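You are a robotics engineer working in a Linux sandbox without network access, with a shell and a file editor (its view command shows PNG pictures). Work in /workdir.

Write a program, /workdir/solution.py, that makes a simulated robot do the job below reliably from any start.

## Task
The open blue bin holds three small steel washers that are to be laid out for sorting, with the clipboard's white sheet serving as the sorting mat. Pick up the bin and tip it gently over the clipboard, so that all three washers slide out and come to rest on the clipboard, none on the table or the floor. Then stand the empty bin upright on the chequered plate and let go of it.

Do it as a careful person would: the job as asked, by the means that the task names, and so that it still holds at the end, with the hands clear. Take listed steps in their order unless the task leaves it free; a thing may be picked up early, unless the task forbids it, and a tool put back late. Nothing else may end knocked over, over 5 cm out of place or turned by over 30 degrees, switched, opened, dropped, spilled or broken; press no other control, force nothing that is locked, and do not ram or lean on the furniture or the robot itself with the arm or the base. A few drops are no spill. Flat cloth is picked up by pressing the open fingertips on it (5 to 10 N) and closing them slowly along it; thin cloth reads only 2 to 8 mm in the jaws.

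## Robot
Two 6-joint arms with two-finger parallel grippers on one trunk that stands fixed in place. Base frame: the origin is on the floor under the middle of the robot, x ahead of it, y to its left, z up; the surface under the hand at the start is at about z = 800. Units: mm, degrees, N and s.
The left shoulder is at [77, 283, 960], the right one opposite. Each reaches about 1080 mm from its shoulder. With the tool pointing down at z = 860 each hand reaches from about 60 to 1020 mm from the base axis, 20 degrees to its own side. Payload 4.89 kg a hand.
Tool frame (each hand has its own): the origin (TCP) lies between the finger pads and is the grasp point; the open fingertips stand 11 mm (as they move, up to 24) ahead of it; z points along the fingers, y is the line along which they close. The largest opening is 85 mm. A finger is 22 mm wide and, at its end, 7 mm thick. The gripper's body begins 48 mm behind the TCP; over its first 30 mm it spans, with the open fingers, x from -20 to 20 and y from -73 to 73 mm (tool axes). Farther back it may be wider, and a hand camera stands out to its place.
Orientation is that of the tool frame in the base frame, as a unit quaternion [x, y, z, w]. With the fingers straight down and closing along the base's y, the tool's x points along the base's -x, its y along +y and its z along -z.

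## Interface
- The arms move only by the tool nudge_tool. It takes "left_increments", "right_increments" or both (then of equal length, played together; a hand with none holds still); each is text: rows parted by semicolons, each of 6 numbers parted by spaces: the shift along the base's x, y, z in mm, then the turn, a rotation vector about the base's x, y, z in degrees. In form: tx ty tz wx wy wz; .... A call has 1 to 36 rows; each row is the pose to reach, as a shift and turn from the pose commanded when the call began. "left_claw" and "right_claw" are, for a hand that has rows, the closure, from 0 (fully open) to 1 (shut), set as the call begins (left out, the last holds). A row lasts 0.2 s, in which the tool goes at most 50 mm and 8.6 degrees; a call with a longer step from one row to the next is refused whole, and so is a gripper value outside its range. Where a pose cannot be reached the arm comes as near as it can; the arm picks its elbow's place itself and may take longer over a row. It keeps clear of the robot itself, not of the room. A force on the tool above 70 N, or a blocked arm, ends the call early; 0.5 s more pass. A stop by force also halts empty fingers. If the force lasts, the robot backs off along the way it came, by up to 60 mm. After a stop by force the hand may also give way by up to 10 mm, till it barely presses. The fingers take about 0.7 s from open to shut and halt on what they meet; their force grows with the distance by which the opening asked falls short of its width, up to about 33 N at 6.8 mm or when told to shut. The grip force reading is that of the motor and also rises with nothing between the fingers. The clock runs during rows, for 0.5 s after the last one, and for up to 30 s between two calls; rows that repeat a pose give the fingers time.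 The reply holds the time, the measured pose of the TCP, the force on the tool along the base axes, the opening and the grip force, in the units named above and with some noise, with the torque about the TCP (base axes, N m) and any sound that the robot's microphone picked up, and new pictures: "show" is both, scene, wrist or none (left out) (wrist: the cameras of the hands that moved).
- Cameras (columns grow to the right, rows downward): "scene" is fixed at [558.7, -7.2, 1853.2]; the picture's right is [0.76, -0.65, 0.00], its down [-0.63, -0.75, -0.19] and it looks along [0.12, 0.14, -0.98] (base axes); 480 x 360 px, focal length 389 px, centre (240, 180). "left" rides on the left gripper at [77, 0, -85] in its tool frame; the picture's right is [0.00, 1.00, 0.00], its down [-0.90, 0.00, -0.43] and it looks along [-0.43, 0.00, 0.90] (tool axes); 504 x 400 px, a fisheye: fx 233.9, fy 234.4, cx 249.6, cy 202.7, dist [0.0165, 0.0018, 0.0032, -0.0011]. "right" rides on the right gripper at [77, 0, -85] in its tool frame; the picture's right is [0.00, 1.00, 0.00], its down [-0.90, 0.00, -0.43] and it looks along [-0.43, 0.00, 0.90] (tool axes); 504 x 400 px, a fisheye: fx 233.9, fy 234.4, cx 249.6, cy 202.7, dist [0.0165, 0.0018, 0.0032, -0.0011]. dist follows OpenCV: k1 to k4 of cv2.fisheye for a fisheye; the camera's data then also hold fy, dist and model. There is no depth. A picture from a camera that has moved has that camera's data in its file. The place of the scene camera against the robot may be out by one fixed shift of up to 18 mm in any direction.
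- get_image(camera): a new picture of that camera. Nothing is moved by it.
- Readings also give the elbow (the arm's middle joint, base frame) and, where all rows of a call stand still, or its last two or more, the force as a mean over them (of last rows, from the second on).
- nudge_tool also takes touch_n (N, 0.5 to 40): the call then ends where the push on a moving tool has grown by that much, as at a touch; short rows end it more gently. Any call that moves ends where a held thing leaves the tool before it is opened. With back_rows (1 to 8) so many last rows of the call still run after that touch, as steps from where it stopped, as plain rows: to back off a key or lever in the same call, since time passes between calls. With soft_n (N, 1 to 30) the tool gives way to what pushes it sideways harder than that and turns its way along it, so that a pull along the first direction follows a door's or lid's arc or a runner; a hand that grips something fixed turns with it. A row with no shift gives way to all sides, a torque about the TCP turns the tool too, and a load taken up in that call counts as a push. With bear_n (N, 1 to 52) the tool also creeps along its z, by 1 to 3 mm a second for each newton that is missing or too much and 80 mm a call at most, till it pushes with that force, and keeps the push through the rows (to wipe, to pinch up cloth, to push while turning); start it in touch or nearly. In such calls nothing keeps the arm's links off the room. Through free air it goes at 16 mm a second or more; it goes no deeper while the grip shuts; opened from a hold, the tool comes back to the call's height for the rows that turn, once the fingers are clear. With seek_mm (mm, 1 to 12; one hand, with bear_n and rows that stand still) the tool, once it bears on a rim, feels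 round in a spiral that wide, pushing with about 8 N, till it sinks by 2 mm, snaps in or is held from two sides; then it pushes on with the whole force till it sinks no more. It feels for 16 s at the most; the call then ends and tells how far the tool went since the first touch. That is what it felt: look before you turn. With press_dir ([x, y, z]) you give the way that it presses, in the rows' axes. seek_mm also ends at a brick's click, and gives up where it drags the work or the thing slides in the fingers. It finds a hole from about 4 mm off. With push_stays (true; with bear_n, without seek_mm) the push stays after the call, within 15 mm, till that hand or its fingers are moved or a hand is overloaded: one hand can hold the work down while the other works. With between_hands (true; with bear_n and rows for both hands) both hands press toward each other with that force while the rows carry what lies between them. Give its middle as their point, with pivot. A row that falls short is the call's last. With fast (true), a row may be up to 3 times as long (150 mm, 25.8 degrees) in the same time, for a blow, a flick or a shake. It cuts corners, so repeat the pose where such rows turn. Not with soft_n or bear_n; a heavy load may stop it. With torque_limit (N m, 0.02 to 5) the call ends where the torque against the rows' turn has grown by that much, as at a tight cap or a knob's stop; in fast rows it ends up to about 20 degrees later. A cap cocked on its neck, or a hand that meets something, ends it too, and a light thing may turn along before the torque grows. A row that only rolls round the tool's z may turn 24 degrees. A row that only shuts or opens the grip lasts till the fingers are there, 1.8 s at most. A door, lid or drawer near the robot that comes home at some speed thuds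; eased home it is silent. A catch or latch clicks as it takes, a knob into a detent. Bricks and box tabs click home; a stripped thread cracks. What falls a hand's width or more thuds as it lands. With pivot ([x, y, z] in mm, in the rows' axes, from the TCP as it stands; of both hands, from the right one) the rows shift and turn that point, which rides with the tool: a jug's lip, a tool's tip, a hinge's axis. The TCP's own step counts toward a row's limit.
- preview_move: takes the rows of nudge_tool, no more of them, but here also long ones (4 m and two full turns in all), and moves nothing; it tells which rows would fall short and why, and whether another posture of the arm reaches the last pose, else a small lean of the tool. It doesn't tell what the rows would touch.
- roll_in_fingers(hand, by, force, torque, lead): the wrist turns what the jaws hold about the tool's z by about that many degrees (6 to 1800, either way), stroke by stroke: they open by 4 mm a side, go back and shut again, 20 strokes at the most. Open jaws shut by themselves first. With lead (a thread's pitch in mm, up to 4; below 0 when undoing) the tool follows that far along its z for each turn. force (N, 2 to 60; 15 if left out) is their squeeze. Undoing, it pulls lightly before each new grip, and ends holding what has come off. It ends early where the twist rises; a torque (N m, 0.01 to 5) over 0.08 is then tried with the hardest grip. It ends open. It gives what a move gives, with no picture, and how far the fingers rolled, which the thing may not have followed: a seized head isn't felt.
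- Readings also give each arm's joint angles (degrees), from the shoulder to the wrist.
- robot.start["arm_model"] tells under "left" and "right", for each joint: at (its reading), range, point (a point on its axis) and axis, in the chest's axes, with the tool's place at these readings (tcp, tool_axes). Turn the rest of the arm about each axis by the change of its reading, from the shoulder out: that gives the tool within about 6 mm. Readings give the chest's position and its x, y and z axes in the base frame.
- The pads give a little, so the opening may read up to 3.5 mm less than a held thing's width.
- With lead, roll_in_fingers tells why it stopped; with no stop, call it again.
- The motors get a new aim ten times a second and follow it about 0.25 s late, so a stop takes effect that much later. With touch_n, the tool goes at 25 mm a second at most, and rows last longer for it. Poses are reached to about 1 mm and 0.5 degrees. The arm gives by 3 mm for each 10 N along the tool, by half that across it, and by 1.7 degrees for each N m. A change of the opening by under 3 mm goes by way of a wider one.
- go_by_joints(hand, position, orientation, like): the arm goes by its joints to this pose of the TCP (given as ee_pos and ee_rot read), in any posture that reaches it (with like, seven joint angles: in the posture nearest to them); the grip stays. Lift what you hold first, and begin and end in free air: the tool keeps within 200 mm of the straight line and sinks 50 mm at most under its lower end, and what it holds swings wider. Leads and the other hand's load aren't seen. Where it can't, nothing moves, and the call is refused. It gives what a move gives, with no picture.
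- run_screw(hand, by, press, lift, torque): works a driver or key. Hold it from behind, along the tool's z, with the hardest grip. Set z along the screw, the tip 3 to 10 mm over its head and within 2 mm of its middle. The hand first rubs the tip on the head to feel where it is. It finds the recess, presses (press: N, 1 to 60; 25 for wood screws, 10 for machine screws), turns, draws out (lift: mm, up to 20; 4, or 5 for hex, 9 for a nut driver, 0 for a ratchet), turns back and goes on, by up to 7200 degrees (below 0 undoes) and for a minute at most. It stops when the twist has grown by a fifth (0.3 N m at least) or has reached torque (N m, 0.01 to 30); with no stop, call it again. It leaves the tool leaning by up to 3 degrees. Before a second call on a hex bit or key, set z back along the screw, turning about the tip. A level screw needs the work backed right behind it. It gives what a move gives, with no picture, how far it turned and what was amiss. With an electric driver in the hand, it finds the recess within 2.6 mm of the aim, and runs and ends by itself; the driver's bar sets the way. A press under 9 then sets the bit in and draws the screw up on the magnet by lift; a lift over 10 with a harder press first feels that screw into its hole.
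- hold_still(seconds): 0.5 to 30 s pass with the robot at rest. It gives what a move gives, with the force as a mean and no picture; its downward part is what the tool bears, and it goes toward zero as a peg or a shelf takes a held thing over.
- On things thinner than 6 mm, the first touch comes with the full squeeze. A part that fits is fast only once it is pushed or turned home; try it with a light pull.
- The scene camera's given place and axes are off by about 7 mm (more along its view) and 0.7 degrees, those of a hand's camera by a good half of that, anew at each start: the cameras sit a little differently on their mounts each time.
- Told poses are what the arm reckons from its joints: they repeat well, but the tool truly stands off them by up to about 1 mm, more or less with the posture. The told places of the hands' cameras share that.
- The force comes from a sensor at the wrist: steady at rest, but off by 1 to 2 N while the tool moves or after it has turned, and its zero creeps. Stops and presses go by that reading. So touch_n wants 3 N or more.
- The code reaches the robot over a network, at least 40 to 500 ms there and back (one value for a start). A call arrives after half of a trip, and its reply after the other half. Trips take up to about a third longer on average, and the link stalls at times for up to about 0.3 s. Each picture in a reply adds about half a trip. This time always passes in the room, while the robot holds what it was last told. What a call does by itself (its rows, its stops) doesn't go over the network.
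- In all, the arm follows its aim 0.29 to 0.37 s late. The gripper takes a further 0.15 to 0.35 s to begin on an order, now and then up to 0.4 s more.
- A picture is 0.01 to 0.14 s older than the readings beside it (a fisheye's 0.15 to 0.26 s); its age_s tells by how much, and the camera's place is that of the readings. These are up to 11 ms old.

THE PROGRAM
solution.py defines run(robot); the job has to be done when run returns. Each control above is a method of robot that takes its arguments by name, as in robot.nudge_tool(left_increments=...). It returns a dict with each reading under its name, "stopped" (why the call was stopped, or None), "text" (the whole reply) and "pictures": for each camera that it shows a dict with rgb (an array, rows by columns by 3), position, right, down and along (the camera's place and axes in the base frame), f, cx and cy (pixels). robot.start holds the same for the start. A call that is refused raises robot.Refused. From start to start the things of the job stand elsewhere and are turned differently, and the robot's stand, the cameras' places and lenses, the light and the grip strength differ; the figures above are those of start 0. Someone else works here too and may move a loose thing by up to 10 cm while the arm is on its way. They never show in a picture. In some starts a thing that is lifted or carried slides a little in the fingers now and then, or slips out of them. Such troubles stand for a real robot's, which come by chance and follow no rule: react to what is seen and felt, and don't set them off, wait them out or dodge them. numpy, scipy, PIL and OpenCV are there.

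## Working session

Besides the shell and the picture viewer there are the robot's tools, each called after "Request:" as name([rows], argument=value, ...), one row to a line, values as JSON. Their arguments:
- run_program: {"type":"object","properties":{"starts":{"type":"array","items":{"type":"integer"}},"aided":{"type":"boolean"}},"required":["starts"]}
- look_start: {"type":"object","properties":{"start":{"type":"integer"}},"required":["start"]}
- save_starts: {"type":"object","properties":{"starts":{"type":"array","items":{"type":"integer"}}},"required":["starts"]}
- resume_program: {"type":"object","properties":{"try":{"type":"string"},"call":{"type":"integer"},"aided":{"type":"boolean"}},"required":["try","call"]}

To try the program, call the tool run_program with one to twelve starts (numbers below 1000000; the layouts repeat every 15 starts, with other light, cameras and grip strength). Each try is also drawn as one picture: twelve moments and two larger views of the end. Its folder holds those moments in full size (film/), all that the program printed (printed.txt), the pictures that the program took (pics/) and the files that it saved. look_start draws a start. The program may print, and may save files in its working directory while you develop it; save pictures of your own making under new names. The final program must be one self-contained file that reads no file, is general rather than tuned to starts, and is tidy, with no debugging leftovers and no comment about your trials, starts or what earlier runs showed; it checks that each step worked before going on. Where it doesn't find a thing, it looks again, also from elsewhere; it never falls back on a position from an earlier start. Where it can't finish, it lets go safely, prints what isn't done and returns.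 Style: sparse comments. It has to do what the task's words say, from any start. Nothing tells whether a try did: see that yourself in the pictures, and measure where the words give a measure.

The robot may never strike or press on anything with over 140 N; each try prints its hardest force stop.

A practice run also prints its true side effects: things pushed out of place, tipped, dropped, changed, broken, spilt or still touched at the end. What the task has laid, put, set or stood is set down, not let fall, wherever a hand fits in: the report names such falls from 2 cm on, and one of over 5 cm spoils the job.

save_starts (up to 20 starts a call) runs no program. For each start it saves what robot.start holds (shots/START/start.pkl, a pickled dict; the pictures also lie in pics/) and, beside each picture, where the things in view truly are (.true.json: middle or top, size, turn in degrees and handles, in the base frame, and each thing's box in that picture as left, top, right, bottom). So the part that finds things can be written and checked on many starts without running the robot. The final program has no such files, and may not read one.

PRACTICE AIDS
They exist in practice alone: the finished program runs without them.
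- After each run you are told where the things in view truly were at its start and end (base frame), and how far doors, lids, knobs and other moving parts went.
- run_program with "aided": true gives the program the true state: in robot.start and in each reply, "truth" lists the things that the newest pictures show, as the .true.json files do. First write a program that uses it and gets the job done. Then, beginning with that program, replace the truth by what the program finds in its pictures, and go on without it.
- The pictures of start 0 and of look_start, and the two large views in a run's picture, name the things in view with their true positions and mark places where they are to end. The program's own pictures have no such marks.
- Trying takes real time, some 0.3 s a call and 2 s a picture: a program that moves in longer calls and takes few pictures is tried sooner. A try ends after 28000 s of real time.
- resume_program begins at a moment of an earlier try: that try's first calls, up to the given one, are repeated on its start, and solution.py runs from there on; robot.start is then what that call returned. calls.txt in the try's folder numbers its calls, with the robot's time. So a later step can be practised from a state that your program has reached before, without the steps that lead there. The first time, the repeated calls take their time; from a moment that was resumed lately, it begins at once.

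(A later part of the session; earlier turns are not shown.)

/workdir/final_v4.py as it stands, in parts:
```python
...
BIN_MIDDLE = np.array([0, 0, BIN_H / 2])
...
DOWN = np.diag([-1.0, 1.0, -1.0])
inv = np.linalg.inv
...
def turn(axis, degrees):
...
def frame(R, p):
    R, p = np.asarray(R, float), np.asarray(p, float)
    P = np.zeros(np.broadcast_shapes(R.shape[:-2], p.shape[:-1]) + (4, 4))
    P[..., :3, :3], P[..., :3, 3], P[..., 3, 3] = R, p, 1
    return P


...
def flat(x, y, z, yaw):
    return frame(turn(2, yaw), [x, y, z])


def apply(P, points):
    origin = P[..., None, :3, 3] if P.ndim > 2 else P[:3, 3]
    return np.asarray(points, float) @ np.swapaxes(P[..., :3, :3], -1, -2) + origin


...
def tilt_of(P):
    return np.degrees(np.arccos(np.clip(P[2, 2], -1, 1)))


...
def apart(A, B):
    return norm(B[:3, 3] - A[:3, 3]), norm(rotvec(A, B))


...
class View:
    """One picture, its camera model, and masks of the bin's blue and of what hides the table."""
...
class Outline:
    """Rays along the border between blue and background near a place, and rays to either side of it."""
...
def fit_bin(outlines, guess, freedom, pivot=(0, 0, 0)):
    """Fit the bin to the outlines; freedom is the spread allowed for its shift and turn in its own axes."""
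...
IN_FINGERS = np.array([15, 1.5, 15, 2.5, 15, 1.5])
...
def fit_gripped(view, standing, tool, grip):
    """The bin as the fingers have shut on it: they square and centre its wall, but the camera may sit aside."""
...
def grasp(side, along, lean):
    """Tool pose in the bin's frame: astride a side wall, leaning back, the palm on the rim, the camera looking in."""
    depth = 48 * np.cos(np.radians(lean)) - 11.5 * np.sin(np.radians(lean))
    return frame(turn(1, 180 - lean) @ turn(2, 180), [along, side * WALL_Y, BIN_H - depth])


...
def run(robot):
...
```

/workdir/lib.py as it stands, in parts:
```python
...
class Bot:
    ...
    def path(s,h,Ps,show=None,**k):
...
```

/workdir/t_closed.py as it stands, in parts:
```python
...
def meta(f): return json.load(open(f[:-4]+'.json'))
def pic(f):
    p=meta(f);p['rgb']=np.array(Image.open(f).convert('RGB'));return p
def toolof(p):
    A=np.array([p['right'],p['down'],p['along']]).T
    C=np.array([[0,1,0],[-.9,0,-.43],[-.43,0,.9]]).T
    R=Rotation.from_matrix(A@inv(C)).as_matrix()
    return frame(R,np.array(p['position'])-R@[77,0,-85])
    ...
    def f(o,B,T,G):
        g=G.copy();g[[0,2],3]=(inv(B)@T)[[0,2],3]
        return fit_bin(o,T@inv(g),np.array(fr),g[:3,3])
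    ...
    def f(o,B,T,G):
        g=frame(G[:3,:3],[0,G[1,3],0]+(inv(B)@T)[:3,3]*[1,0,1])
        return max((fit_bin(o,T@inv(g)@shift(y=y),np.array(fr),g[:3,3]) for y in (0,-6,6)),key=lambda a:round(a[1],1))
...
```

Request:
run_program(starts=[133,72,126,60,66,49,56,130], aided=true)

```text
start 133: the program ran to its end; ended at 81 s after 50 calls; force stops 0; side effects: none; picture: runs/038_start133/film.png
truly, at the start (base frame, mm): parts bin middle [687.0, -190.0, 862.0], turned 90.0 degrees; clipboard middle [587.0, 100.0, 809.0], turned 0.0 degrees; washer middle [702.0, -210.0, 805.0], turned -90.0 degrees; washer middle [687.0, -170.0, 805.0], turned -90.0 degrees; washer middle [667.0, -200.0, 805.0], turned -90.0 degrees; chequered calibration plate middle [896.0, 155.0, 810.0], turned 19.0 degrees
truly, at the end (base frame, mm): parts bin middle [896.0, 154.0, 882.0], turned 110.0 degrees; clipboard middle [587.0, 100.0, 809.0], turned 0.0 degrees; washer middle [603.0, 75.0, 806.0], turned -37.0 degrees; washer middle [550.0, 90.0, 806.0], turned 8.0 degrees; washer middle [582.0, 98.0, 806.0], turned 37.0 degrees; chequered calibration plate middle [896.0, 155.0, 810.0], turned 19.0 degrees

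start 72: the program ran to its end; ended at 70 s after 48 calls; force stops 0; side effects: none; picture: runs/038_start72/film.png
truly, at the start (base frame, mm): parts bin middle [670.0, 187.0, 862.0], turned -90.0 degrees; clipboard middle [659.0, -232.0, 809.0], turned -115.0 degrees; washer middle [655.0, 207.0, 805.0], turned 90.0 degrees; washer middle [670.0, 167.0, 805.0], turned 90.0 degrees; washer middle [690.0, 197.0, 805.0], turned 90.0 degrees; chequered calibration plate middle [349.0, 22.0, 810.0], turned -89.0 degrees; yellow cylinder middle [330.0, -453.0, 896.0], turned 90.0 degrees
truly, at the end (base frame, mm): parts bin middle [350.0, 18.0, 882.0], turned -179.0 degrees; clipboard middle [659.0, -232.0, 809.0], turned -115.0 degrees; washer middle [628.0, -206.0, 806.0], turned 79.0 degrees; washer middle [651.0, -258.0, 806.0], turned 106.0 degrees; washer middle [630.0, -230.0, 806.0], turned 125.0 degrees; chequered calibration plate middle [349.0, 22.0, 810.0], turned -89.0 degrees; yellow cylinder middle [330.0, -453.0, 896.0], turned 90.0 degrees

start 126: the program ran to its end; ended at 78 s after 50 calls; force stops 0; side effects: none; picture: runs/038_start126/film.png
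truly, at the start (base frame, mm): parts bin middle [730.0, -170.0, 862.0], turned 90.0 degrees; clipboard middle [630.0, 143.0, 809.0], turned 54.0 degrees; washer middle [745.0, -190.0, 805.0], turned -90.0 degrees; washer middle [730.0, -150.0, 805.0], turned -90.0 degrees; washer middle [710.0, -180.0, 805.0], turned -90.0 degrees; chequered calibration plate middle [988.0, 108.0, 810.0], turned 20.0 degrees
truly, at the end (base frame, mm): parts bin middle [990.0, 113.0, 882.0], turned 109.0 degrees; clipboard middle [630.0, 143.0, 809.0], turned 54.0 degrees; washer middle [650.0, 124.0, 806.0], turned 2.0 degrees; washer middle [603.0, 132.0, 806.0], turned 2.0 degrees; washer middle [627.0, 128.0, 806.0], turned 32.0 degrees; chequered calibration plate middle [988.0, 108.0, 810.0], turned 20.0 degrees; camera swivel middle [530.0, -731.0, 1404.0], turned to -0.0 degrees (shut -75.0, open 30.0)
truly, parts that move: camera swivel turns from -75 (shut) to 30 (open) degrees: -0 at the start, -0 to -0 on the way, -0 at the end

start 60: the program ran to its end; ended at 79 s after 50 calls; force stops 0; side effects: none; picture: runs/038_start60/film.png
truly, at the start (base frame, mm): parts bin middle [730.0, -119.0, 862.0], turned 90.0 degrees; clipboard middle [579.0, 144.0, 809.0], turned 5.0 degrees; washer middle [745.0, -139.0, 805.0], turned -90.0 degrees; washer middle [730.0, -99.0, 805.0], turned -90.0 degrees; washer middle [710.0, -129.0, 805.0], turned -90.0 degrees; chequered calibration plate middle [960.0, 193.0, 810.0], turned 49.0 degrees
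truly, at the end (base frame, mm): parts bin middle [958.0, 194.0, 882.0], turned 139.0 degrees; clipboard middle [579.0, 144.0, 809.0], turned 5.0 degrees; washer middle [607.0, 123.0, 806.0], turned -15.0 degrees; washer middle [560.0, 118.0, 806.0], turned 19.0 degrees; washer middle [584.0, 119.0, 806.0], turned 41.0 degrees; chequered calibration plate middle [960.0, 193.0, 810.0], turned 49.0 degrees

start 66: the program ran to its end; ended at 77 s after 50 calls; force stops 0; side effects: none; picture: runs/038_start66/film.png
truly, at the start (base frame, mm): parts bin middle [730.0, -170.0, 862.0], turned 90.0 degrees; clipboard middle [630.0, 143.0, 809.0], turned 54.0 degrees; washer middle [745.0, -190.0, 805.0], turned -90.0 degrees; washer middle [730.0, -150.0, 805.0], turned -90.0 degrees; washer middle [710.0, -180.0, 805.0], turned -90.0 degrees; chequered calibration plate middle [988.0, 108.0, 810.0], turned 20.0 degrees
truly, at the end (base frame, mm): parts bin middle [985.0, 105.0, 882.0], turned 110.0 degrees; clipboard middle [630.0, 143.0, 809.0], turned 54.0 degrees; washer middle [679.0, 132.0, 806.0], turned -18.0 degrees; washer middle [631.0, 135.0, 806.0], turned 13.0 degrees; washer middle [654.0, 130.0, 806.0], turned 43.0 degrees; chequered calibration plate middle [988.0, 108.0, 810.0], turned 20.0 degrees; camera swivel middle [530.0, -731.0, 1404.0], turned to -0.0 degrees (shut -75.0, open 30.0)
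truly, parts that move: camera swivel turns from -75 (shut) to 30 (open) degrees: -0 at the start, -0 to -0 on the way, -0 at the end

start 49: the program ran to its end; ended at 98 s after 56 calls; force stops 0; side effects: none; picture: runs/038_start49/film.png
truly, at the start (base frame, mm): parts bin middle [828.0, -140.0, 862.0], turned 90.0 degrees; clipboard middle [629.0, 187.0, 809.0], turned -126.0 degrees; washer middle [843.0, -160.0, 805.0], turned -90.0 degrees; washer middle [828.0, -120.0, 805.0], turned -90.0 degrees; washer middle [808.0, -150.0, 805.0], turned -90.0 degrees; chequered calibration plate middle [1093.0, 244.0, 810.0], turned 141.0 degrees
truly, at the end (base frame, mm): parts bin middle [1078.0, 238.0, 882.0], turned 51.0 degrees; clipboard middle [629.0, 187.0, 809.0], turned -126.0 degrees; washer middle [625.0, 200.0, 806.0], turned 62.0 degrees; washer middle [589.0, 168.0, 806.0], turned 62.0 degrees; washer middle [608.0, 184.0, 806.0], turned 119.0 degrees; chequered calibration plate middle [1093.0, 244.0, 810.0], turned 141.0 degrees; camera swivel middle [530.0, -731.0, 1404.0], turned to -0.0 degrees (shut -75.0, open 30.0)
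truly, parts that move: camera swivel turns from -75 (shut) to 30 (open) degrees: -0 at the start, -0 to -0 on the way, -0 at the end

start 56: the program ran to its end; ended at 84 s after 51 calls; force stops 0; side effects: none; picture: runs/038_start56/film.png
truly, at the start (base frame, mm): parts bin middle [780.0, -9.0, 862.0], turned 90.0 degrees; clipboard middle [693.0, 473.0, 809.0], turned 41.0 degrees; washer middle [795.0, -29.0, 805.0], turned -90.0 degrees; washer middle [780.0, 11.0, 805.0], turned -90.0 degrees; washer middle [760.0, -19.0, 805.0], turned -90.0 degrees; chequered calibration plate middle [1073.0, 341.0, 810.0], turned 88.0 degrees
truly, at the end (base frame, mm): parts bin middle [1076.0, 342.0, 882.0], turned 134.0 degrees; clipboard middle [693.0, 473.0, 809.0], turned 41.0 degrees; washer middle [736.0, 473.0, 806.0], turned 16.0 degrees; washer middle [694.0, 447.0, 806.0], turned 12.0 degrees; washer middle [713.0, 464.0, 806.0], turned 73.0 degrees; chequered calibration plate middle [1073.0, 341.0, 810.0], turned 88.0 degrees; camera swivel middle [580.0, -681.0, 1404.0], turned to -0.0 degrees (shut -75.0, open 30.0); depth camera middle [599.0, -670.0, 1475.0], turned to 20.0 degrees (shut 0.0, open 35.0); upper clamp knob middle [639.0, -646.0, 1109.0], turned to 0.0 degrees (shut 0.0, open 180.0)
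truly, parts that move: upper clamp knob turns from 0 (shut) to 180 (open) degrees: 0 at the start, 0 to 0 on the way, 0 at the end; camera swivel turns from -75 (shut) to 30 (open) degrees: -0 at the start, -0 to -0 on the way, -0 at the end; depth camera turns from 0 (shut) to 35 (open) degrees: 20 at the start, 20 to 20 on the way, 20 at the end

start 130: the program ran to its end; ended at 91 s after 56 calls; force stops 0; side effects: none; picture: runs/038_start130/film.png
truly, at the start (base frame, mm): parts bin middle [680.0, -179.0, 862.0], turned 90.0 degrees; clipboard middle [555.0, 73.0, 809.0], turned -162.0 degrees; washer middle [695.0, -199.0, 805.0], turned -90.0 degrees; washer middle [680.0, -159.0, 805.0], turned -90.0 degrees; washer middle [660.0, -189.0, 805.0], turned -90.0 degrees; chequered calibration plate middle [876.0, 178.0, 810.0], turned 126.0 degrees
truly, at the end (base frame, mm): parts bin middle [882.0, 194.0, 882.0], turned 34.0 degrees; clipboard middle [555.0, 73.0, 809.0], turned -162.0 degrees; washer middle [554.0, 95.0, 806.0], turned -26.0 degrees; washer middle [516.0, 119.0, 806.0], turned 6.0 degrees; washer middle [530.0, 98.0, 806.0], turned 12.0 degrees; chequered calibration plate middle [876.0, 178.0, 810.0], turned 126.0 degrees; camera swivel middle [480.0, -681.0, 1404.0], turned to -0.0 degrees (shut -75.0, open 30.0); upper clamp knob middle [539.0, -646.0, 1109.0], turned to 0.0 degrees (shut 0.0, open 180.0); depth camera middle [499.0, -670.0, 1475.0], turned to 20.0 degrees (shut 0.0, open 35.0)
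truly, parts that move: camera swivel turns from -75 (shut) to 30 (open) degrees: -0 at the start, -0 to -0 on the way, -0 at the end; upper clamp knob turns from 0 (shut) to 180 (open) degrees: 0 at the start, 0 to 0 on the way, 0 at the end; depth camera turns from 0 (shut) to 35 (open) degrees: 20 at the start, 20 to 20 on the way, 20 at the end
```

```bash
cd /workdir && python3 summ.py 038; grep -h -E "closed|roll" runs/038_start{133,72,126}/trace.txt | cut -c1-150; grep -E "track|TRUE cheq" runs/038_start130/trace.txt | cut -c1-150; python3 final.py; cmp solution.py final_v4.py && echo same
```

```text
038_start49 down T -1.80 z894.20 w3/119 low T 821.6 W3
038_start56 down T 1.93 z893.90 [t1 x-1 z+5 r-1] [t69 x+0 z+4 r+7] w3/118 low T 818.9 W3
038_start60 down T 1.48 z893.80 w3/119 low T 818.0 W3
038_start66 down T 8.15 z894.30 w3/119 low T 819.3 W3
038_start72 down T 3.08 z893.90 w3/118 low T 822.6 W3
038_start126 down T -0.01 z894.10 w3/119 low T 820.2 W3
038_start130 down T -4.07 z893.20 [t113 x+1 z+2 r+6] w3/113 [t2 x+1 z+4 r+1] low T 821.8 W3
038_start133 down T 1.85 z894.90 [t1 x+0 z+6 r+0] w3/119 low T 821.1 W3
 22.8 #9 closed 1.00 <688 -181 801.4 y1.3 t0.8 r0.8> <-14 -77 94.7 y179.4 t142.3 r-0.4> 2.90
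 32.4 #20 roll -3.17 -0.00 0.00
 17.0 #7 closed 1.00 <670 178 798.5 y-179.8 t0.5 r0.5> <-41 -77 96.3 y179.9 t142.1 r-0.3> 3.10
 24.8 #18 roll -3.83 -0.00 0.02
 22.9 #9 closed 0.91 <729 -178 801.6 y-0.9 t0.7 r0.6> <-12 77 91.8 y-179.9 t142.8 r1.7> 2.80
 31.6 #20 roll -2.50 -0.00 0.06
           TRUE chequered [876.0, 178.0, 810.0] 126.0 0
 25.8 #13 track sheet 0.50 0.50 <546 88 y-162>
 33.0 #19 track sheet 0.05 0.05 <546 88 y-162>
 38.3 #24 track sheet 0.25 0.25 <550 84 y-161>
 43.2 #28 track sheet 0.22 0.22 <550 84 y-161>
 57.7 #36 track plate 0.81 1.04 <882 188 y126>
 74.1 #48 track plate 0.19 0.19 <882 188 y126>
 90.0 #56 track plate 0.07 0.07 <882 188 y126>
unused global _
1237 lines; trace False False False
same
```

Request:
run_program(starts=[136,137,138,139,140,141,142,143,144,145,146,147])

```text
start 136: the program ran to its end; ended at 79 s after 50 calls; force stops 0; side effects: none; picture: runs/039_start136/film.png
truly, at the start (base frame, mm): parts bin middle [730.0, -271.0, 862.0], turned 90.0 degrees; clipboard middle [581.0, 13.0, 809.0], turned 0.0 degrees; washer middle [745.0, -291.0, 805.0], turned -90.0 degrees; washer middle [730.0, -251.0, 805.0], turned -90.0 degrees; washer middle [710.0, -281.0, 805.0], turned -90.0 degrees; chequered calibration plate middle [914.0, 101.0, 810.0], turned -26.0 degrees; upper clamp knob middle [589.0, -646.0, 1109.0], turned to 0.0 degrees (shut 0.0, open 180.0)
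truly, at the end (base frame, mm): parts bin middle [922.0, 99.0, 882.0], turned 156.0 degrees; clipboard middle [581.0, 13.0, 809.0], turned 0.0 degrees; washer middle [623.0, -21.0, 806.0], turned -36.0 degrees; washer middle [577.0, -8.0, 806.0], turned -4.0 degrees; washer middle [599.0, -16.0, 806.0], turned 25.0 degrees; chequered calibration plate middle [914.0, 101.0, 810.0], turned -26.0 degrees; camera swivel middle [530.0, -681.0, 1404.0], turned to -0.0 degrees (shut -75.0, open 30.0); depth camera middle [549.0, -670.0, 1475.0], turned to 20.0 degrees (shut 0.0, open 35.0); upper clamp knob middle [589.0, -646.0, 1109.0], turned to 0.0 degrees (shut 0.0, open 180.0)
truly, parts that move: upper clamp knob turns from 0 (shut) to 180 (open) degrees: 0 at the start, 0 to 0 on the way, 0 at the end; camera swivel turns from -75 (shut) to 30 (open) degrees: -0 at the start, -0 to -0 on the way, -0 at the end; depth camera turns from 0 (shut) to 35 (open) degrees: 20 at the start, 20 to 20 on the way, 20 at the end

start 137: the program ran to its end; ended at 132 s after 86 calls; force stops 0; side effects: none; picture: runs/039_start137/film.png
truly, at the start (base frame, mm): parts bin middle [780.0, -39.0, 862.0], turned 90.0 degrees; clipboard middle [626.0, 208.0, 809.0], turned -3.0 degrees; washer middle [795.0, -59.0, 805.0], turned -90.0 degrees; washer middle [780.0, -19.0, 805.0], turned -90.0 degrees; washer middle [760.0, -49.0, 805.0], turned -90.0 degrees; chequered calibration plate middle [1116.0, 286.0, 810.0], turned 80.0 degrees
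truly, at the end (base frame, mm): parts bin middle [1114.0, 287.0, 882.0], turned 125.0 degrees; clipboard middle [626.0, 208.0, 809.0], turned -3.0 degrees; washer middle [679.0, 220.0, 806.0], turned 17.0 degrees; washer middle [650.0, 193.0, 806.0], turned -18.0 degrees; washer middle [679.0, 193.0, 806.0], turned -17.0 degrees; chequered calibration plate middle [1116.0, 286.0, 810.0], turned 80.0 degrees; camera swivel middle [580.0, -681.0, 1404.0], turned to -0.0 degrees (shut -75.0, open 30.0); depth camera middle [599.0, -670.0, 1475.0], turned to 20.0 degrees (shut 0.0, open 35.0); upper clamp knob middle [639.0, -645.0, 1109.0], turned to 0.0 degrees (shut 0.0, open 180.0)
truly, parts that move: camera swivel turns from -75 (shut) to 30 (open) degrees: -0 at the start, -0 to -0 on the way, -0 at the end; depth camera turns from 0 (shut) to 35 (open) degrees: 20 at the start, 20 to 20 on the way, 20 at the end; upper clamp knob turns from 0 (shut) to 180 (open) degrees: 0 at the start, 0 to 0 on the way, 0 at the end

start 138: the program ran to its end; ended at 75 s after 50 calls; force stops 0; side effects: none; picture: runs/039_start138/film.png
truly, at the start (base frame, mm): parts bin middle [680.0, -375.0, 862.0], turned 90.0 degrees; clipboard middle [570.0, -35.0, 809.0], turned 6.0 degrees; washer middle [695.0, -395.0, 805.0], turned -90.0 degrees; washer middle [680.0, -355.0, 805.0], turned -90.0 degrees; washer middle [660.0, -385.0, 805.0], turned -90.0 degrees; chequered calibration plate middle [856.0, 47.0, 810.0], turned -19.0 degrees
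truly, at the end (base frame, mm): parts bin middle [854.0, 47.0, 882.0], turned 101.0 degrees; clipboard middle [570.0, -35.0, 809.0], turned 6.0 degrees; washer middle [591.0, -79.0, 806.0], turned -45.0 degrees; washer middle [550.0, -50.0, 806.0], turned -45.0 degrees; washer middle [578.0, -46.0, 806.0], turned 15.0 degrees; chequered calibration plate middle [856.0, 47.0, 810.0], turned -19.0 degrees

start 139: the program ran to its end; ended at 109 s after 73 calls; force stops 0; side effects: none; picture: runs/039_start139/film.png
truly, at the start (base frame, mm): parts bin middle [828.0, -140.0, 862.0], turned 90.0 degrees; clipboard middle [629.0, 187.0, 809.0], turned -126.0 degrees; washer middle [843.0, -160.0, 805.0], turned -90.0 degrees; washer middle [828.0, -120.0, 805.0], turned -90.0 degrees; washer middle [808.0, -150.0, 805.0], turned -90.0 degrees; chequered calibration plate middle [1093.0, 244.0, 810.0], turned 141.0 degrees
truly, at the end (base frame, mm): parts bin middle [1087.0, 255.0, 882.0], turned 50.0 degrees; clipboard middle [629.0, 187.0, 809.0], turned -126.0 degrees; washer middle [618.0, 216.0, 806.0], turned 69.0 degrees; washer middle [597.0, 158.0, 806.0], turned 63.0 degrees; washer middle [611.0, 191.0, 806.0], turned 85.0 degrees; chequered calibration plate middle [1093.0, 244.0, 810.0], turned 141.0 degrees; camera swivel middle [530.0, -731.0, 1404.0], turned to -0.0 degrees (shut -75.0, open 30.0)
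truly, parts that move: camera swivel turns from -75 (shut) to 30 (open) degrees: -0 at the start, -0 to -0 on the way, -0 at the end

start 140: the program ran to its end; ended at 72 s after 49 calls; force stops 0; side effects: none; picture: runs/039_start140/film.png
truly, at the start (base frame, mm): parts bin middle [680.0, -261.0, 862.0], turned 90.0 degrees; clipboard middle [623.0, 70.0, 809.0], turned 140.0 degrees; washer middle [695.0, -281.0, 805.0], turned -90.0 degrees; washer middle [680.0, -241.0, 805.0], turned -90.0 degrees; washer middle [660.0, -271.0, 805.0], turned -90.0 degrees; chequered calibration plate middle [937.0, 171.0, 810.0], turned 103.0 degrees
truly, at the end (base frame, mm): parts bin middle [937.0, 172.0, 882.0], turned 163.0 degrees; clipboard middle [623.0, 70.0, 809.0], turned 140.0 degrees; washer middle [658.0, 70.0, 806.0], turned -33.0 degrees; washer middle [610.0, 83.0, 806.0], turned 1.0 degrees; washer middle [634.0, 78.0, 806.0], turned 24.0 degrees; chequered calibration plate middle [937.0, 171.0, 810.0], turned 103.0 degrees; camera swivel middle [480.0, -681.0, 1404.0], turned to -0.0 degrees (shut -75.0, open 30.0); upper clamp knob middle [539.0, -646.0, 1109.0], turned to 0.0 degrees (shut 0.0, open 180.0); depth camera middle [499.0, -670.0, 1475.0], turned to 20.0 degrees (shut 0.0, open 35.0)
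truly, parts that move: camera swivel turns from -75 (shut) to 30 (open) degrees: -0 at the start, -0 to -0 on the way, -0 at the end; upper clamp knob turns from 0 (shut) to 180 (open) degrees: 0 at the start, 0 to 0 on the way, 0 at the end; depth camera turns from 0 (shut) to 35 (open) degrees: 20 at the start, 20 to 20 on the way, 20 at the end

start 141: the program ran to its end; ended at 80 s after 51 calls; force stops 0; side effects: none; picture: runs/039_start141/film.png
truly, at the start (base frame, mm): parts bin middle [730.0, -170.0, 862.0], turned 90.0 degrees; clipboard middle [630.0, 143.0, 809.0], turned 54.0 degrees; washer middle [745.0, -190.0, 805.0], turned -90.0 degrees; washer middle [730.0, -150.0, 805.0], turned -90.0 degrees; washer middle [710.0, -180.0, 805.0], turned -90.0 degrees; chequered calibration plate middle [988.0, 108.0, 810.0], turned 20.0 degrees
truly, at the end (base frame, mm): parts bin middle [985.0, 106.0, 882.0], turned 111.0 degrees; clipboard middle [630.0, 143.0, 809.0], turned 54.0 degrees; washer middle [675.0, 144.0, 806.0], turned 13.0 degrees; washer middle [612.0, 147.0, 806.0], turned -166.0 degrees; washer middle [693.0, 124.0, 806.0], turned -34.0 degrees; chequered calibration plate middle [988.0, 108.0, 810.0], turned 20.0 degrees; camera swivel middle [530.0, -731.0, 1404.0], turned to -0.0 degrees (shut -75.0, open 30.0)
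truly, parts that move: camera swivel turns from -75 (shut) to 30 (open) degrees: -0 at the start, -0 to -0 on the way, -0 at the end

start 142: the program ran to its end; ended at 81 s after 49 calls; force stops 0; side effects: none; picture: runs/039_start142/film.png
truly, at the start (base frame, mm): parts bin middle [745.0, -190.0, 862.0], turned 90.0 degrees; clipboard middle [555.0, 94.0, 809.0], turned -19.0 degrees; washer middle [760.0, -210.0, 805.0], turned -90.0 degrees; washer middle [745.0, -170.0, 805.0], turned -90.0 degrees; washer middle [725.0, -200.0, 805.0], turned -90.0 degrees; chequered calibration plate middle [879.0, 312.0, 810.0], turned 77.0 degrees
truly, at the end (base frame, mm): parts bin middle [872.0, 307.0, 882.0], turned 167.0 degrees; clipboard middle [555.0, 94.0, 809.0], turned -19.0 degrees; washer middle [570.0, 61.0, 806.0], turned -27.0 degrees; washer middle [523.0, 74.0, 806.0], turned 0.0 degrees; washer middle [549.0, 77.0, 806.0], turned 26.0 degrees; chequered calibration plate middle [879.0, 312.0, 810.0], turned 77.0 degrees

start 143: the program ran to its end; ended at 82 s after 49 calls; force stops 0; side effects: none; picture: runs/039_start143/film.png
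truly, at the start (base frame, mm): parts bin middle [730.0, -231.0, 862.0], turned 90.0 degrees; clipboard middle [604.0, 112.0, 809.0], turned 17.0 degrees; washer middle [745.0, -251.0, 805.0], turned -90.0 degrees; washer middle [730.0, -211.0, 805.0], turned -90.0 degrees; washer middle [710.0, -241.0, 805.0], turned -90.0 degrees; chequered calibration plate middle [1028.0, 34.0, 810.0], turned -98.0 degrees
truly, at the end (base frame, mm): parts bin middle [1021.0, 33.0, 882.0], turned 112.0 degrees; clipboard middle [604.0, 112.0, 809.0], turned 17.0 degrees; washer middle [647.0, 90.0, 806.0], turned -16.0 degrees; washer middle [600.0, 91.0, 806.0], turned -10.0 degrees; washer middle [625.0, 107.0, 806.0], turned -63.0 degrees; chequered calibration plate middle [1028.0, 34.0, 810.0], turned -98.0 degrees; camera swivel middle [530.0, -731.0, 1404.0], turned to -0.0 degrees (shut -75.0, open 30.0)
truly, parts that move: camera swivel turns from -75 (shut) to 30 (open) degrees: -0 at the start, -0 to -0 on the way, -0 at the end

start 144: the program ran to its end; ended at 95 s after 54 calls; force stops 0; side effects: none; picture: runs/039_start144/film.png
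truly, at the start (base frame, mm): parts bin middle [784.0, -140.0, 862.0], turned 90.0 degrees; clipboard middle [621.0, 199.0, 809.0], turned -89.0 degrees; washer middle [799.0, -160.0, 805.0], turned -90.0 degrees; washer middle [784.0, -120.0, 805.0], turned -90.0 degrees; washer middle [764.0, -150.0, 805.0], turned -90.0 degrees; chequered calibration plate middle [1041.0, 247.0, 810.0], turned -80.0 degrees
truly, at the end (base frame, mm): parts bin middle [1031.0, 246.0, 882.0], turned 9.0 degrees; clipboard middle [621.0, 199.0, 809.0], turned -89.0 degrees; washer middle [603.0, 204.0, 806.0], turned 55.0 degrees; washer middle [573.0, 166.0, 806.0], turned 64.0 degrees; washer middle [590.0, 184.0, 806.0], turned 94.0 degrees; chequered calibration plate middle [1041.0, 247.0, 810.0], turned -80.0 degrees; camera swivel middle [530.0, -731.0, 1404.0], turned to -0.0 degrees (shut -75.0, open 30.0)
truly, parts that move: camera swivel turns from -75 (shut) to 30 (open) degrees: -0 at the start, -0 to -0 on the way, -0 at the end

start 145: the program ran to its end; ended at 80 s after 56 calls; force stops 0; side effects: none; picture: runs/039_start145/film.png
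truly, at the start (base frame, mm): parts bin middle [680.0, -179.0, 862.0], turned 90.0 degrees; clipboard middle [555.0, 73.0, 809.0], turned -162.0 degrees; washer middle [695.0, -199.0, 805.0], turned -90.0 degrees; washer middle [680.0, -159.0, 805.0], turned -90.0 degrees; washer middle [660.0, -189.0, 805.0], turned -90.0 degrees; chequered calibration plate middle [876.0, 178.0, 810.0], turned 126.0 degrees; upper clamp knob middle [539.0, -646.0, 1109.0], turned to 0.0 degrees (shut 0.0, open 180.0)
truly, at the end (base frame, mm): parts bin middle [873.0, 177.0, 882.0], turned 35.0 degrees; clipboard middle [555.0, 73.0, 809.0], turned -162.0 degrees; washer middle [549.0, 93.0, 806.0], turned 5.0 degrees; washer middle [503.0, 103.0, 806.0], turned 3.0 degrees; washer middle [527.0, 99.0, 806.0], turned 33.0 degrees; chequered calibration plate middle [876.0, 178.0, 810.0], turned 126.0 degrees; camera swivel middle [480.0, -681.0, 1404.0], turned to -0.0 degrees (shut -75.0, open 30.0); upper clamp knob middle [539.0, -646.0, 1109.0], turned to 0.0 degrees (shut 0.0, open 180.0); depth camera middle [499.0, -670.0, 1475.0], turned to 20.0 degrees (shut 0.0, open 35.0)
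truly, parts that move: upper clamp knob turns from 0 (shut) to 180 (open) degrees: 0 at the start, 0 to 0 on the way, 0 at the end; camera swivel turns from -75 (shut) to 30 (open) degrees: -0 at the start, -0 to -0 on the way, -0 at the end; depth camera turns from 0 (shut) to 35 (open) degrees: 20 at the start, 20 to 20 on the way, 20 at the end

start 146: the program ran to its end; ended at 93 s after 52 calls; force stops 0; side effects: none; picture: runs/039_start146/film.png
truly, at the start (base frame, mm): parts bin middle [780.0, -9.0, 862.0], turned 90.0 degrees; clipboard middle [693.0, 473.0, 809.0], turned 41.0 degrees; washer middle [795.0, -29.0, 805.0], turned -90.0 degrees; washer middle [780.0, 11.0, 805.0], turned -90.0 degrees; washer middle [760.0, -19.0, 805.0], turned -90.0 degrees; chequered calibration plate middle [1073.0, 341.0, 810.0], turned 88.0 degrees
truly, at the end (base frame, mm): parts bin middle [1077.0, 334.0, 882.0], turned 148.0 degrees; clipboard middle [693.0, 473.0, 809.0], turned 41.0 degrees; washer middle [737.0, 474.0, 806.0], turned 17.0 degrees; washer middle [688.0, 458.0, 806.0], turned 45.0 degrees; washer middle [721.0, 453.0, 806.0], turned 106.0 degrees; chequered calibration plate middle [1073.0, 341.0, 810.0], turned 88.0 degrees; camera swivel middle [580.0, -681.0, 1404.0], turned to -0.0 degrees (shut -75.0, open 30.0); depth camera middle [599.0, -670.0, 1475.0], turned to 20.0 degrees (shut 0.0, open 35.0); upper clamp knob middle [639.0, -645.0, 1109.0], turned to 0.0 degrees (shut 0.0, open 180.0)
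truly, parts that move: camera swivel turns from -75 (shut) to 30 (open) degrees: -0 at the start, -0 to -0 on the way, -0 at the end; depth camera turns from 0 (shut) to 35 (open) degrees: 20 at the start, 20 to 20 on the way, 20 at the end; upper clamp knob turns from 0 (shut) to 180 (open) degrees: 0 at the start, 0 to 0 on the way, 0 at the end

start 147: the program ran to its end; ended at 93 s after 51 calls; force stops 0; side effects: none; picture: runs/039_start147/film.png
truly, at the start (base frame, mm): parts bin middle [670.0, 187.0, 862.0], turned -90.0 degrees; clipboard middle [659.0, -232.0, 809.0], turned -115.0 degrees; washer middle [655.0, 207.0, 805.0], turned 90.0 degrees; washer middle [670.0, 167.0, 805.0], turned 90.0 degrees; washer middle [690.0, 197.0, 805.0], turned 90.0 degrees; chequered calibration plate middle [349.0, 22.0, 810.0], turned -89.0 degrees; upper clamp knob middle [811.0, 695.0, 1109.0], turned to 0.0 degrees (shut 0.0, open 180.0); yellow cylinder middle [330.0, -453.0, 896.0], turned 90.0 degrees
truly, at the end (base frame, mm): parts bin middle [346.0, 21.0, 882.0], turned -178.0 degrees; clipboard middle [659.0, -232.0, 809.0], turned -115.0 degrees; washer middle [654.0, -245.0, 806.0], turned -60.0 degrees; washer middle [617.0, -210.0, 806.0], turned -31.0 degrees; washer middle [654.0, -213.0, 806.0], turned 9.0 degrees; chequered calibration plate middle [349.0, 22.0, 810.0], turned -89.0 degrees; yellow cylinder middle [330.0, -453.0, 896.0], turned 90.0 degrees
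truly, parts that move: upper clamp knob turns from 0 (shut) to 180 (open) degrees: 0 at the start, 0 to 0 on the way, 0 at the end
```

```bash
cd /workdir && for d in runs/039_start*; do echo "== $d: $(cat $d/printed.txt)"; done
```

```text
== runs/039_start136: 
== runs/039_start137: 
== runs/039_start138: 
== runs/039_start139: 
== runs/039_start140: 
== runs/039_start141: 
== runs/039_start142: 
== runs/039_start143: 
== runs/039_start144: 
== runs/039_start145: 
== runs/039_start146: 
== runs/039_start147: 
```

View /workdir/runs/039_start137/film.png

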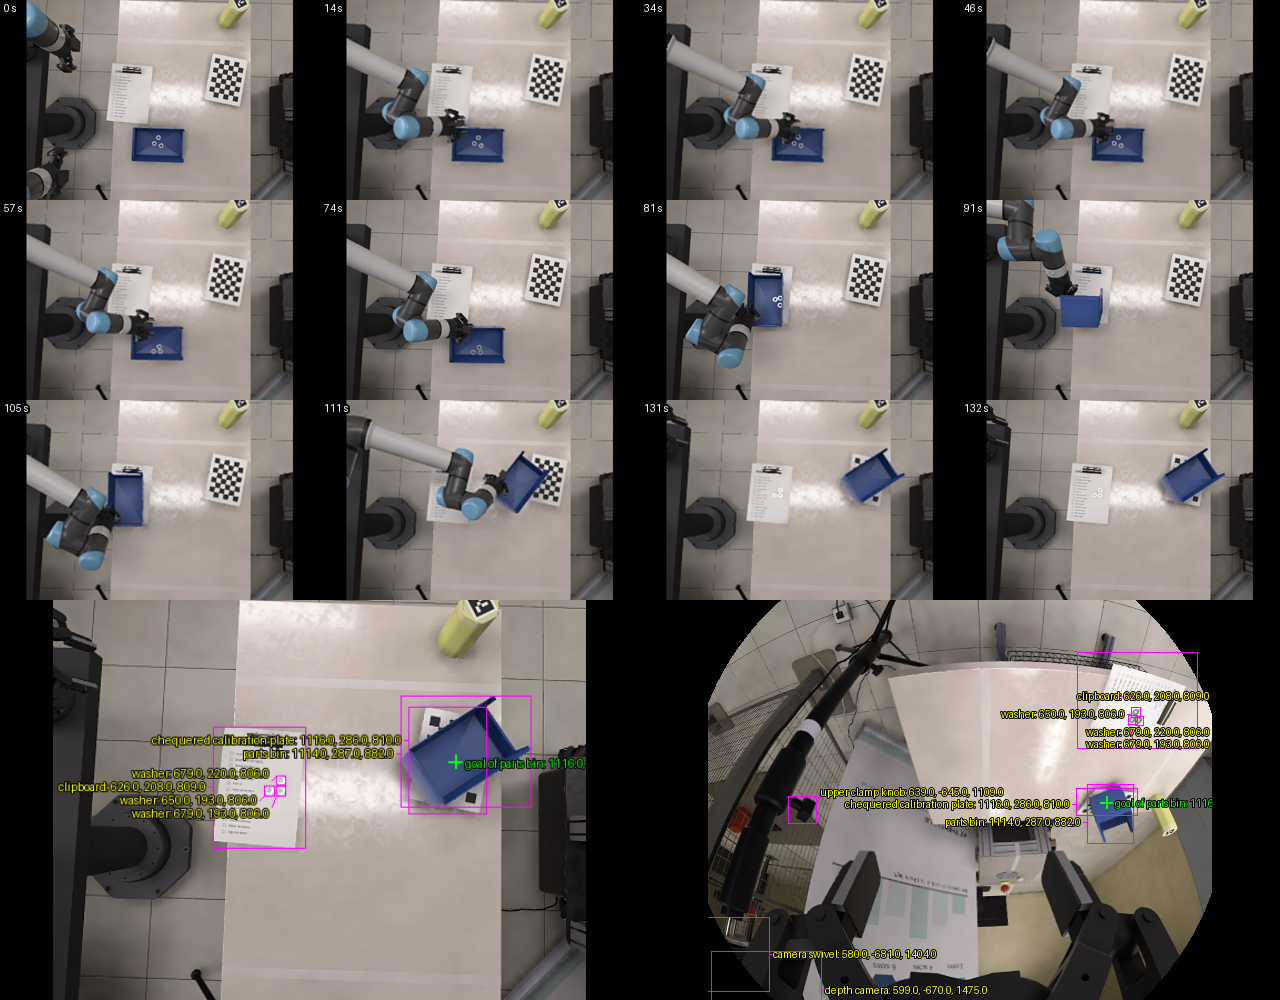

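View /workdir/runs/039_start139/film.png

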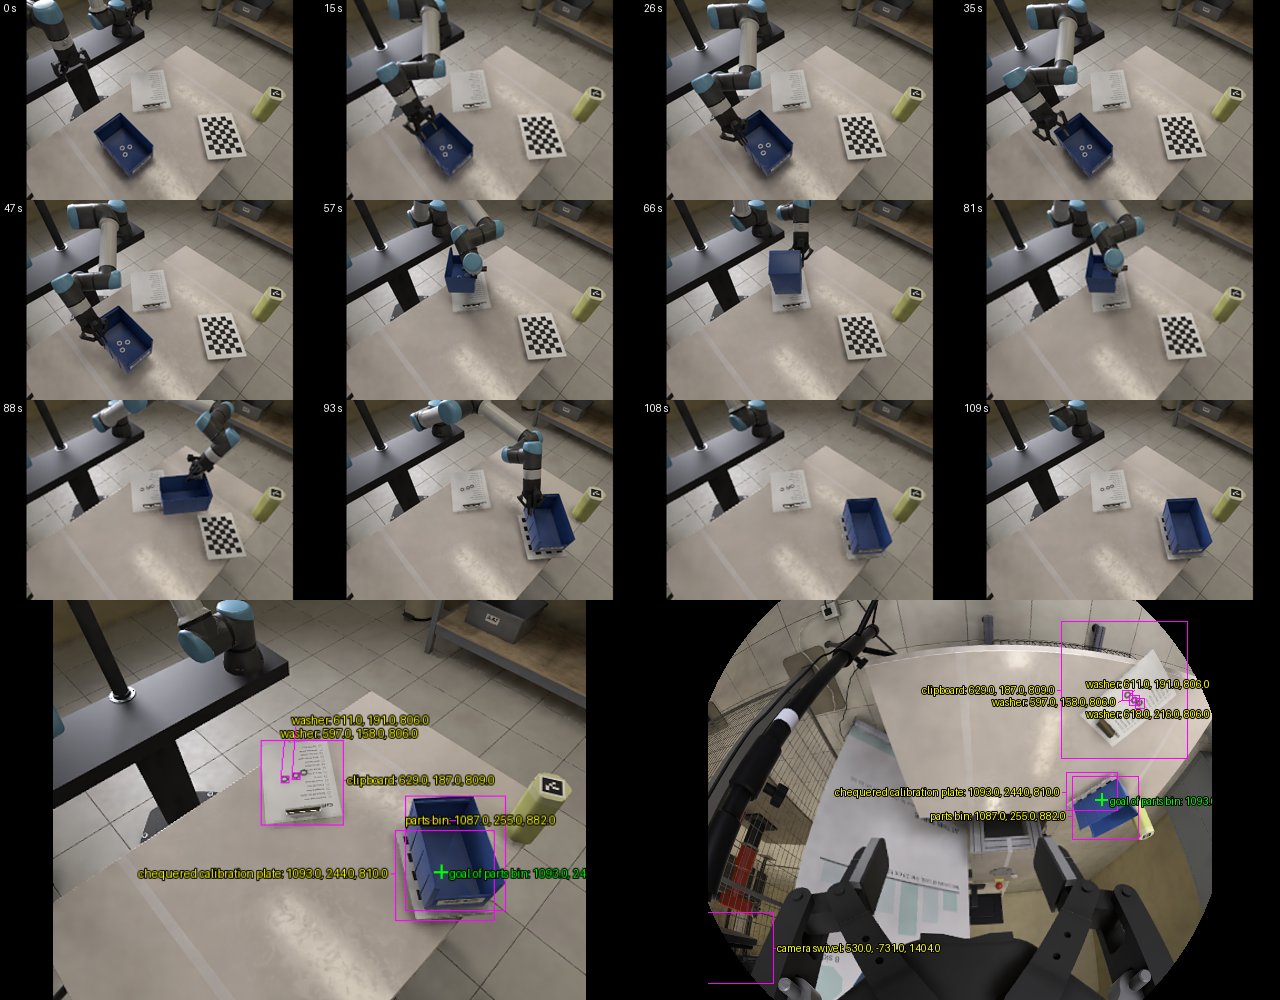

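```bash
cd /workdir && cat > events.py <<'EOF'
"""Offline: how the bin sat in the fingers in each hand picture of a run."""
from t_closed import *
import final_v4 as F
def one(d):
    allf=sorted(glob.glob(d+'/pics/*.png'));out=[];hand=None;G=None;first=None;n=0
    for i,c in enumerate(allf):
        h=c.split('_')[-1][:-4]
        if h=='scene':continue
        name=os.path.basename(c)[:3];T=toolof(meta(c))
        if i>=2 and allf[i-1].endswith(h+'.png') and allf[i-2].endswith(h+'.png'):
            Ta,Tb=(toolof(meta(f)) for f in allf[i-2:i])
            if apart(Tb,T)[0]<4 and 30<apart(Ta,Tb)[0]<120 and T[2,3]<935:
                v=View(pic(c),arms);lean=tilt_of(T@frame(DOWN,[0,0,0]));fits=[]
                for side in (1,-1):
                    for rev in (0,180):
                        g=flat(0,0,0,rev)@grasp(side,-30,lean);P,q=F.fit_gripped(v,T@inv(g),T,g);fits.append((q,P))
                        if q>.85:break
                    if q>.85:break
                q,P=max(fits,key=lambda a:a[0])
                if q>.6: hand=h;G=first=last=inv(P)@T;mask=v.gripper;n+=1;out.append('GRASP@'+name);continue
        if h!=hand:continue
        v=View(pic(c),arms,mask);H=T@inv(G);o=[Outline(v,apply(H,BIN_MIDDLE),400)];pv=G[:3,3]
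        P,q=fit_bin(o,H,IN_FINGERS,pv)
        if q<.6:
            for a in(-25,25):
                R=turn(1,a);P,q=max((P,q),fit_bin(o,H@frame(R,pv-R@pv),IN_FINGERS,pv),key=lambda f:f[1])
        own=View(pic(c),arms).gripper;opened=(mask[230:300,235:265].mean()>.3) and own[230:300,215:285].mean()<.15
        g=inv(P)@T
        if q<.5 or g[2,3]>135 or opened:
            out.append('off@%s(%s)'%(name,'tool z%.0f'%T[2,3]));hand=None;continue
        G=g;dd,aa=apart(G,last)
        if dd>6 or aa>5: out.append('slid@%s[%.0fmm %.0fdeg t%.0f]'%(name,dd,aa,tilt_of(P)));last=G
    return d[5:]+' '+' '.join(out)
if __name__=='__main__':
    ds=sorted(sum((glob.glob('runs/%s*'%n) for n in sys.argv[1:]),[]))
    with Pool(2) as p:
        for r in p.imap(one,ds):print(r,flush=True)
EOF
OMP_NUM_THREADS=1 timeout 570 python3 events.py 039 036
```

```text
036_start124 GRASP@012 slid@019[6mm 1deg t1] slid@043[9mm 2deg t2] slid@053[6mm 5deg t2] off@059(tool z1002)
036_start125 GRASP@011 off@054(tool z984)
036_start126 GRASP@012 off@054(tool z987)
036_start127 GRASP@011 off@055(tool z984)
036_start128 GRASP@012 slid@050[16mm 4deg t1] off@056(tool z997)
036_start129 GRASP@011 off@064(tool z984)
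036_start130 GRASP@012 off@015(tool z954) GRASP@031 off@039(tool z1302) GRASP@050 slid@053[7mm 2deg t2] slid@057[25mm 3deg t3] off@072(tool z998) GRASP@080 slid@086[8mm 1deg t1] off@127(tool z988)
036_start131 GRASP@012 off@020(tool z1302) GRASP@030 slid@048[11mm 2deg t38] slid@062[2mm 5deg t0] off@075(tool z1002)
036_start132 GRASP@009 slid@048[8mm 5deg t0] off@058(tool z991)
036_start133 GRASP@012 slid@016[41mm 1deg t1] off@024(tool z1004) GRASP@043 off@054(tool z1302) GRASP@064 off@107(tool z982) GRASP@120 slid@150[6mm 5deg t1] off@158(tool z990)
036_start134 GRASP@011 off@060(tool z985)
036_start135 GRASP@012 off@054(tool z984)
039_start136 GRASP@012 off@055(tool z985)
039_start137 GRASP@012 slid@015[29mm 1deg t2] off@023(tool z992) GRASP@031 slid@034[46mm 5deg t6] off@042(tool z1011) GRASP@050 slid@066[6mm 3deg t41] off@095(tool z989)
039_start138 GRASP@011 off@053(tool z988)
039_start139 GRASP@012 slid@015[31mm 1deg t2] off@023(tool z994) GRASP@031 slid@043[7mm 3deg t1] slid@075[11mm 1deg t3] off@081(tool z998)
039_start140 GRASP@011 slid@043[10mm 1deg t1] off@053(tool z994)
039_start141 GRASP@012 slid@015[10mm 1deg t2] slid@042[2mm 6deg t3] off@055(tool z993)
039_start142 GRASP@011 slid@022[9mm 1deg t1] off@055(tool z996)
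039_start143 GRASP@011 off@054(tool z983)
039_start144 GRASP@012 off@061(tool z985)
039_start145 GRASP@011 slid@040[10mm 5deg t6] slid@049[9mm 1deg t1] off@061(tool z1000)
039_start146 GRASP@012 off@059(tool z984)
039_start147 GRASP@011 slid@052[7mm 3deg t1] off@058(tool z988)
```

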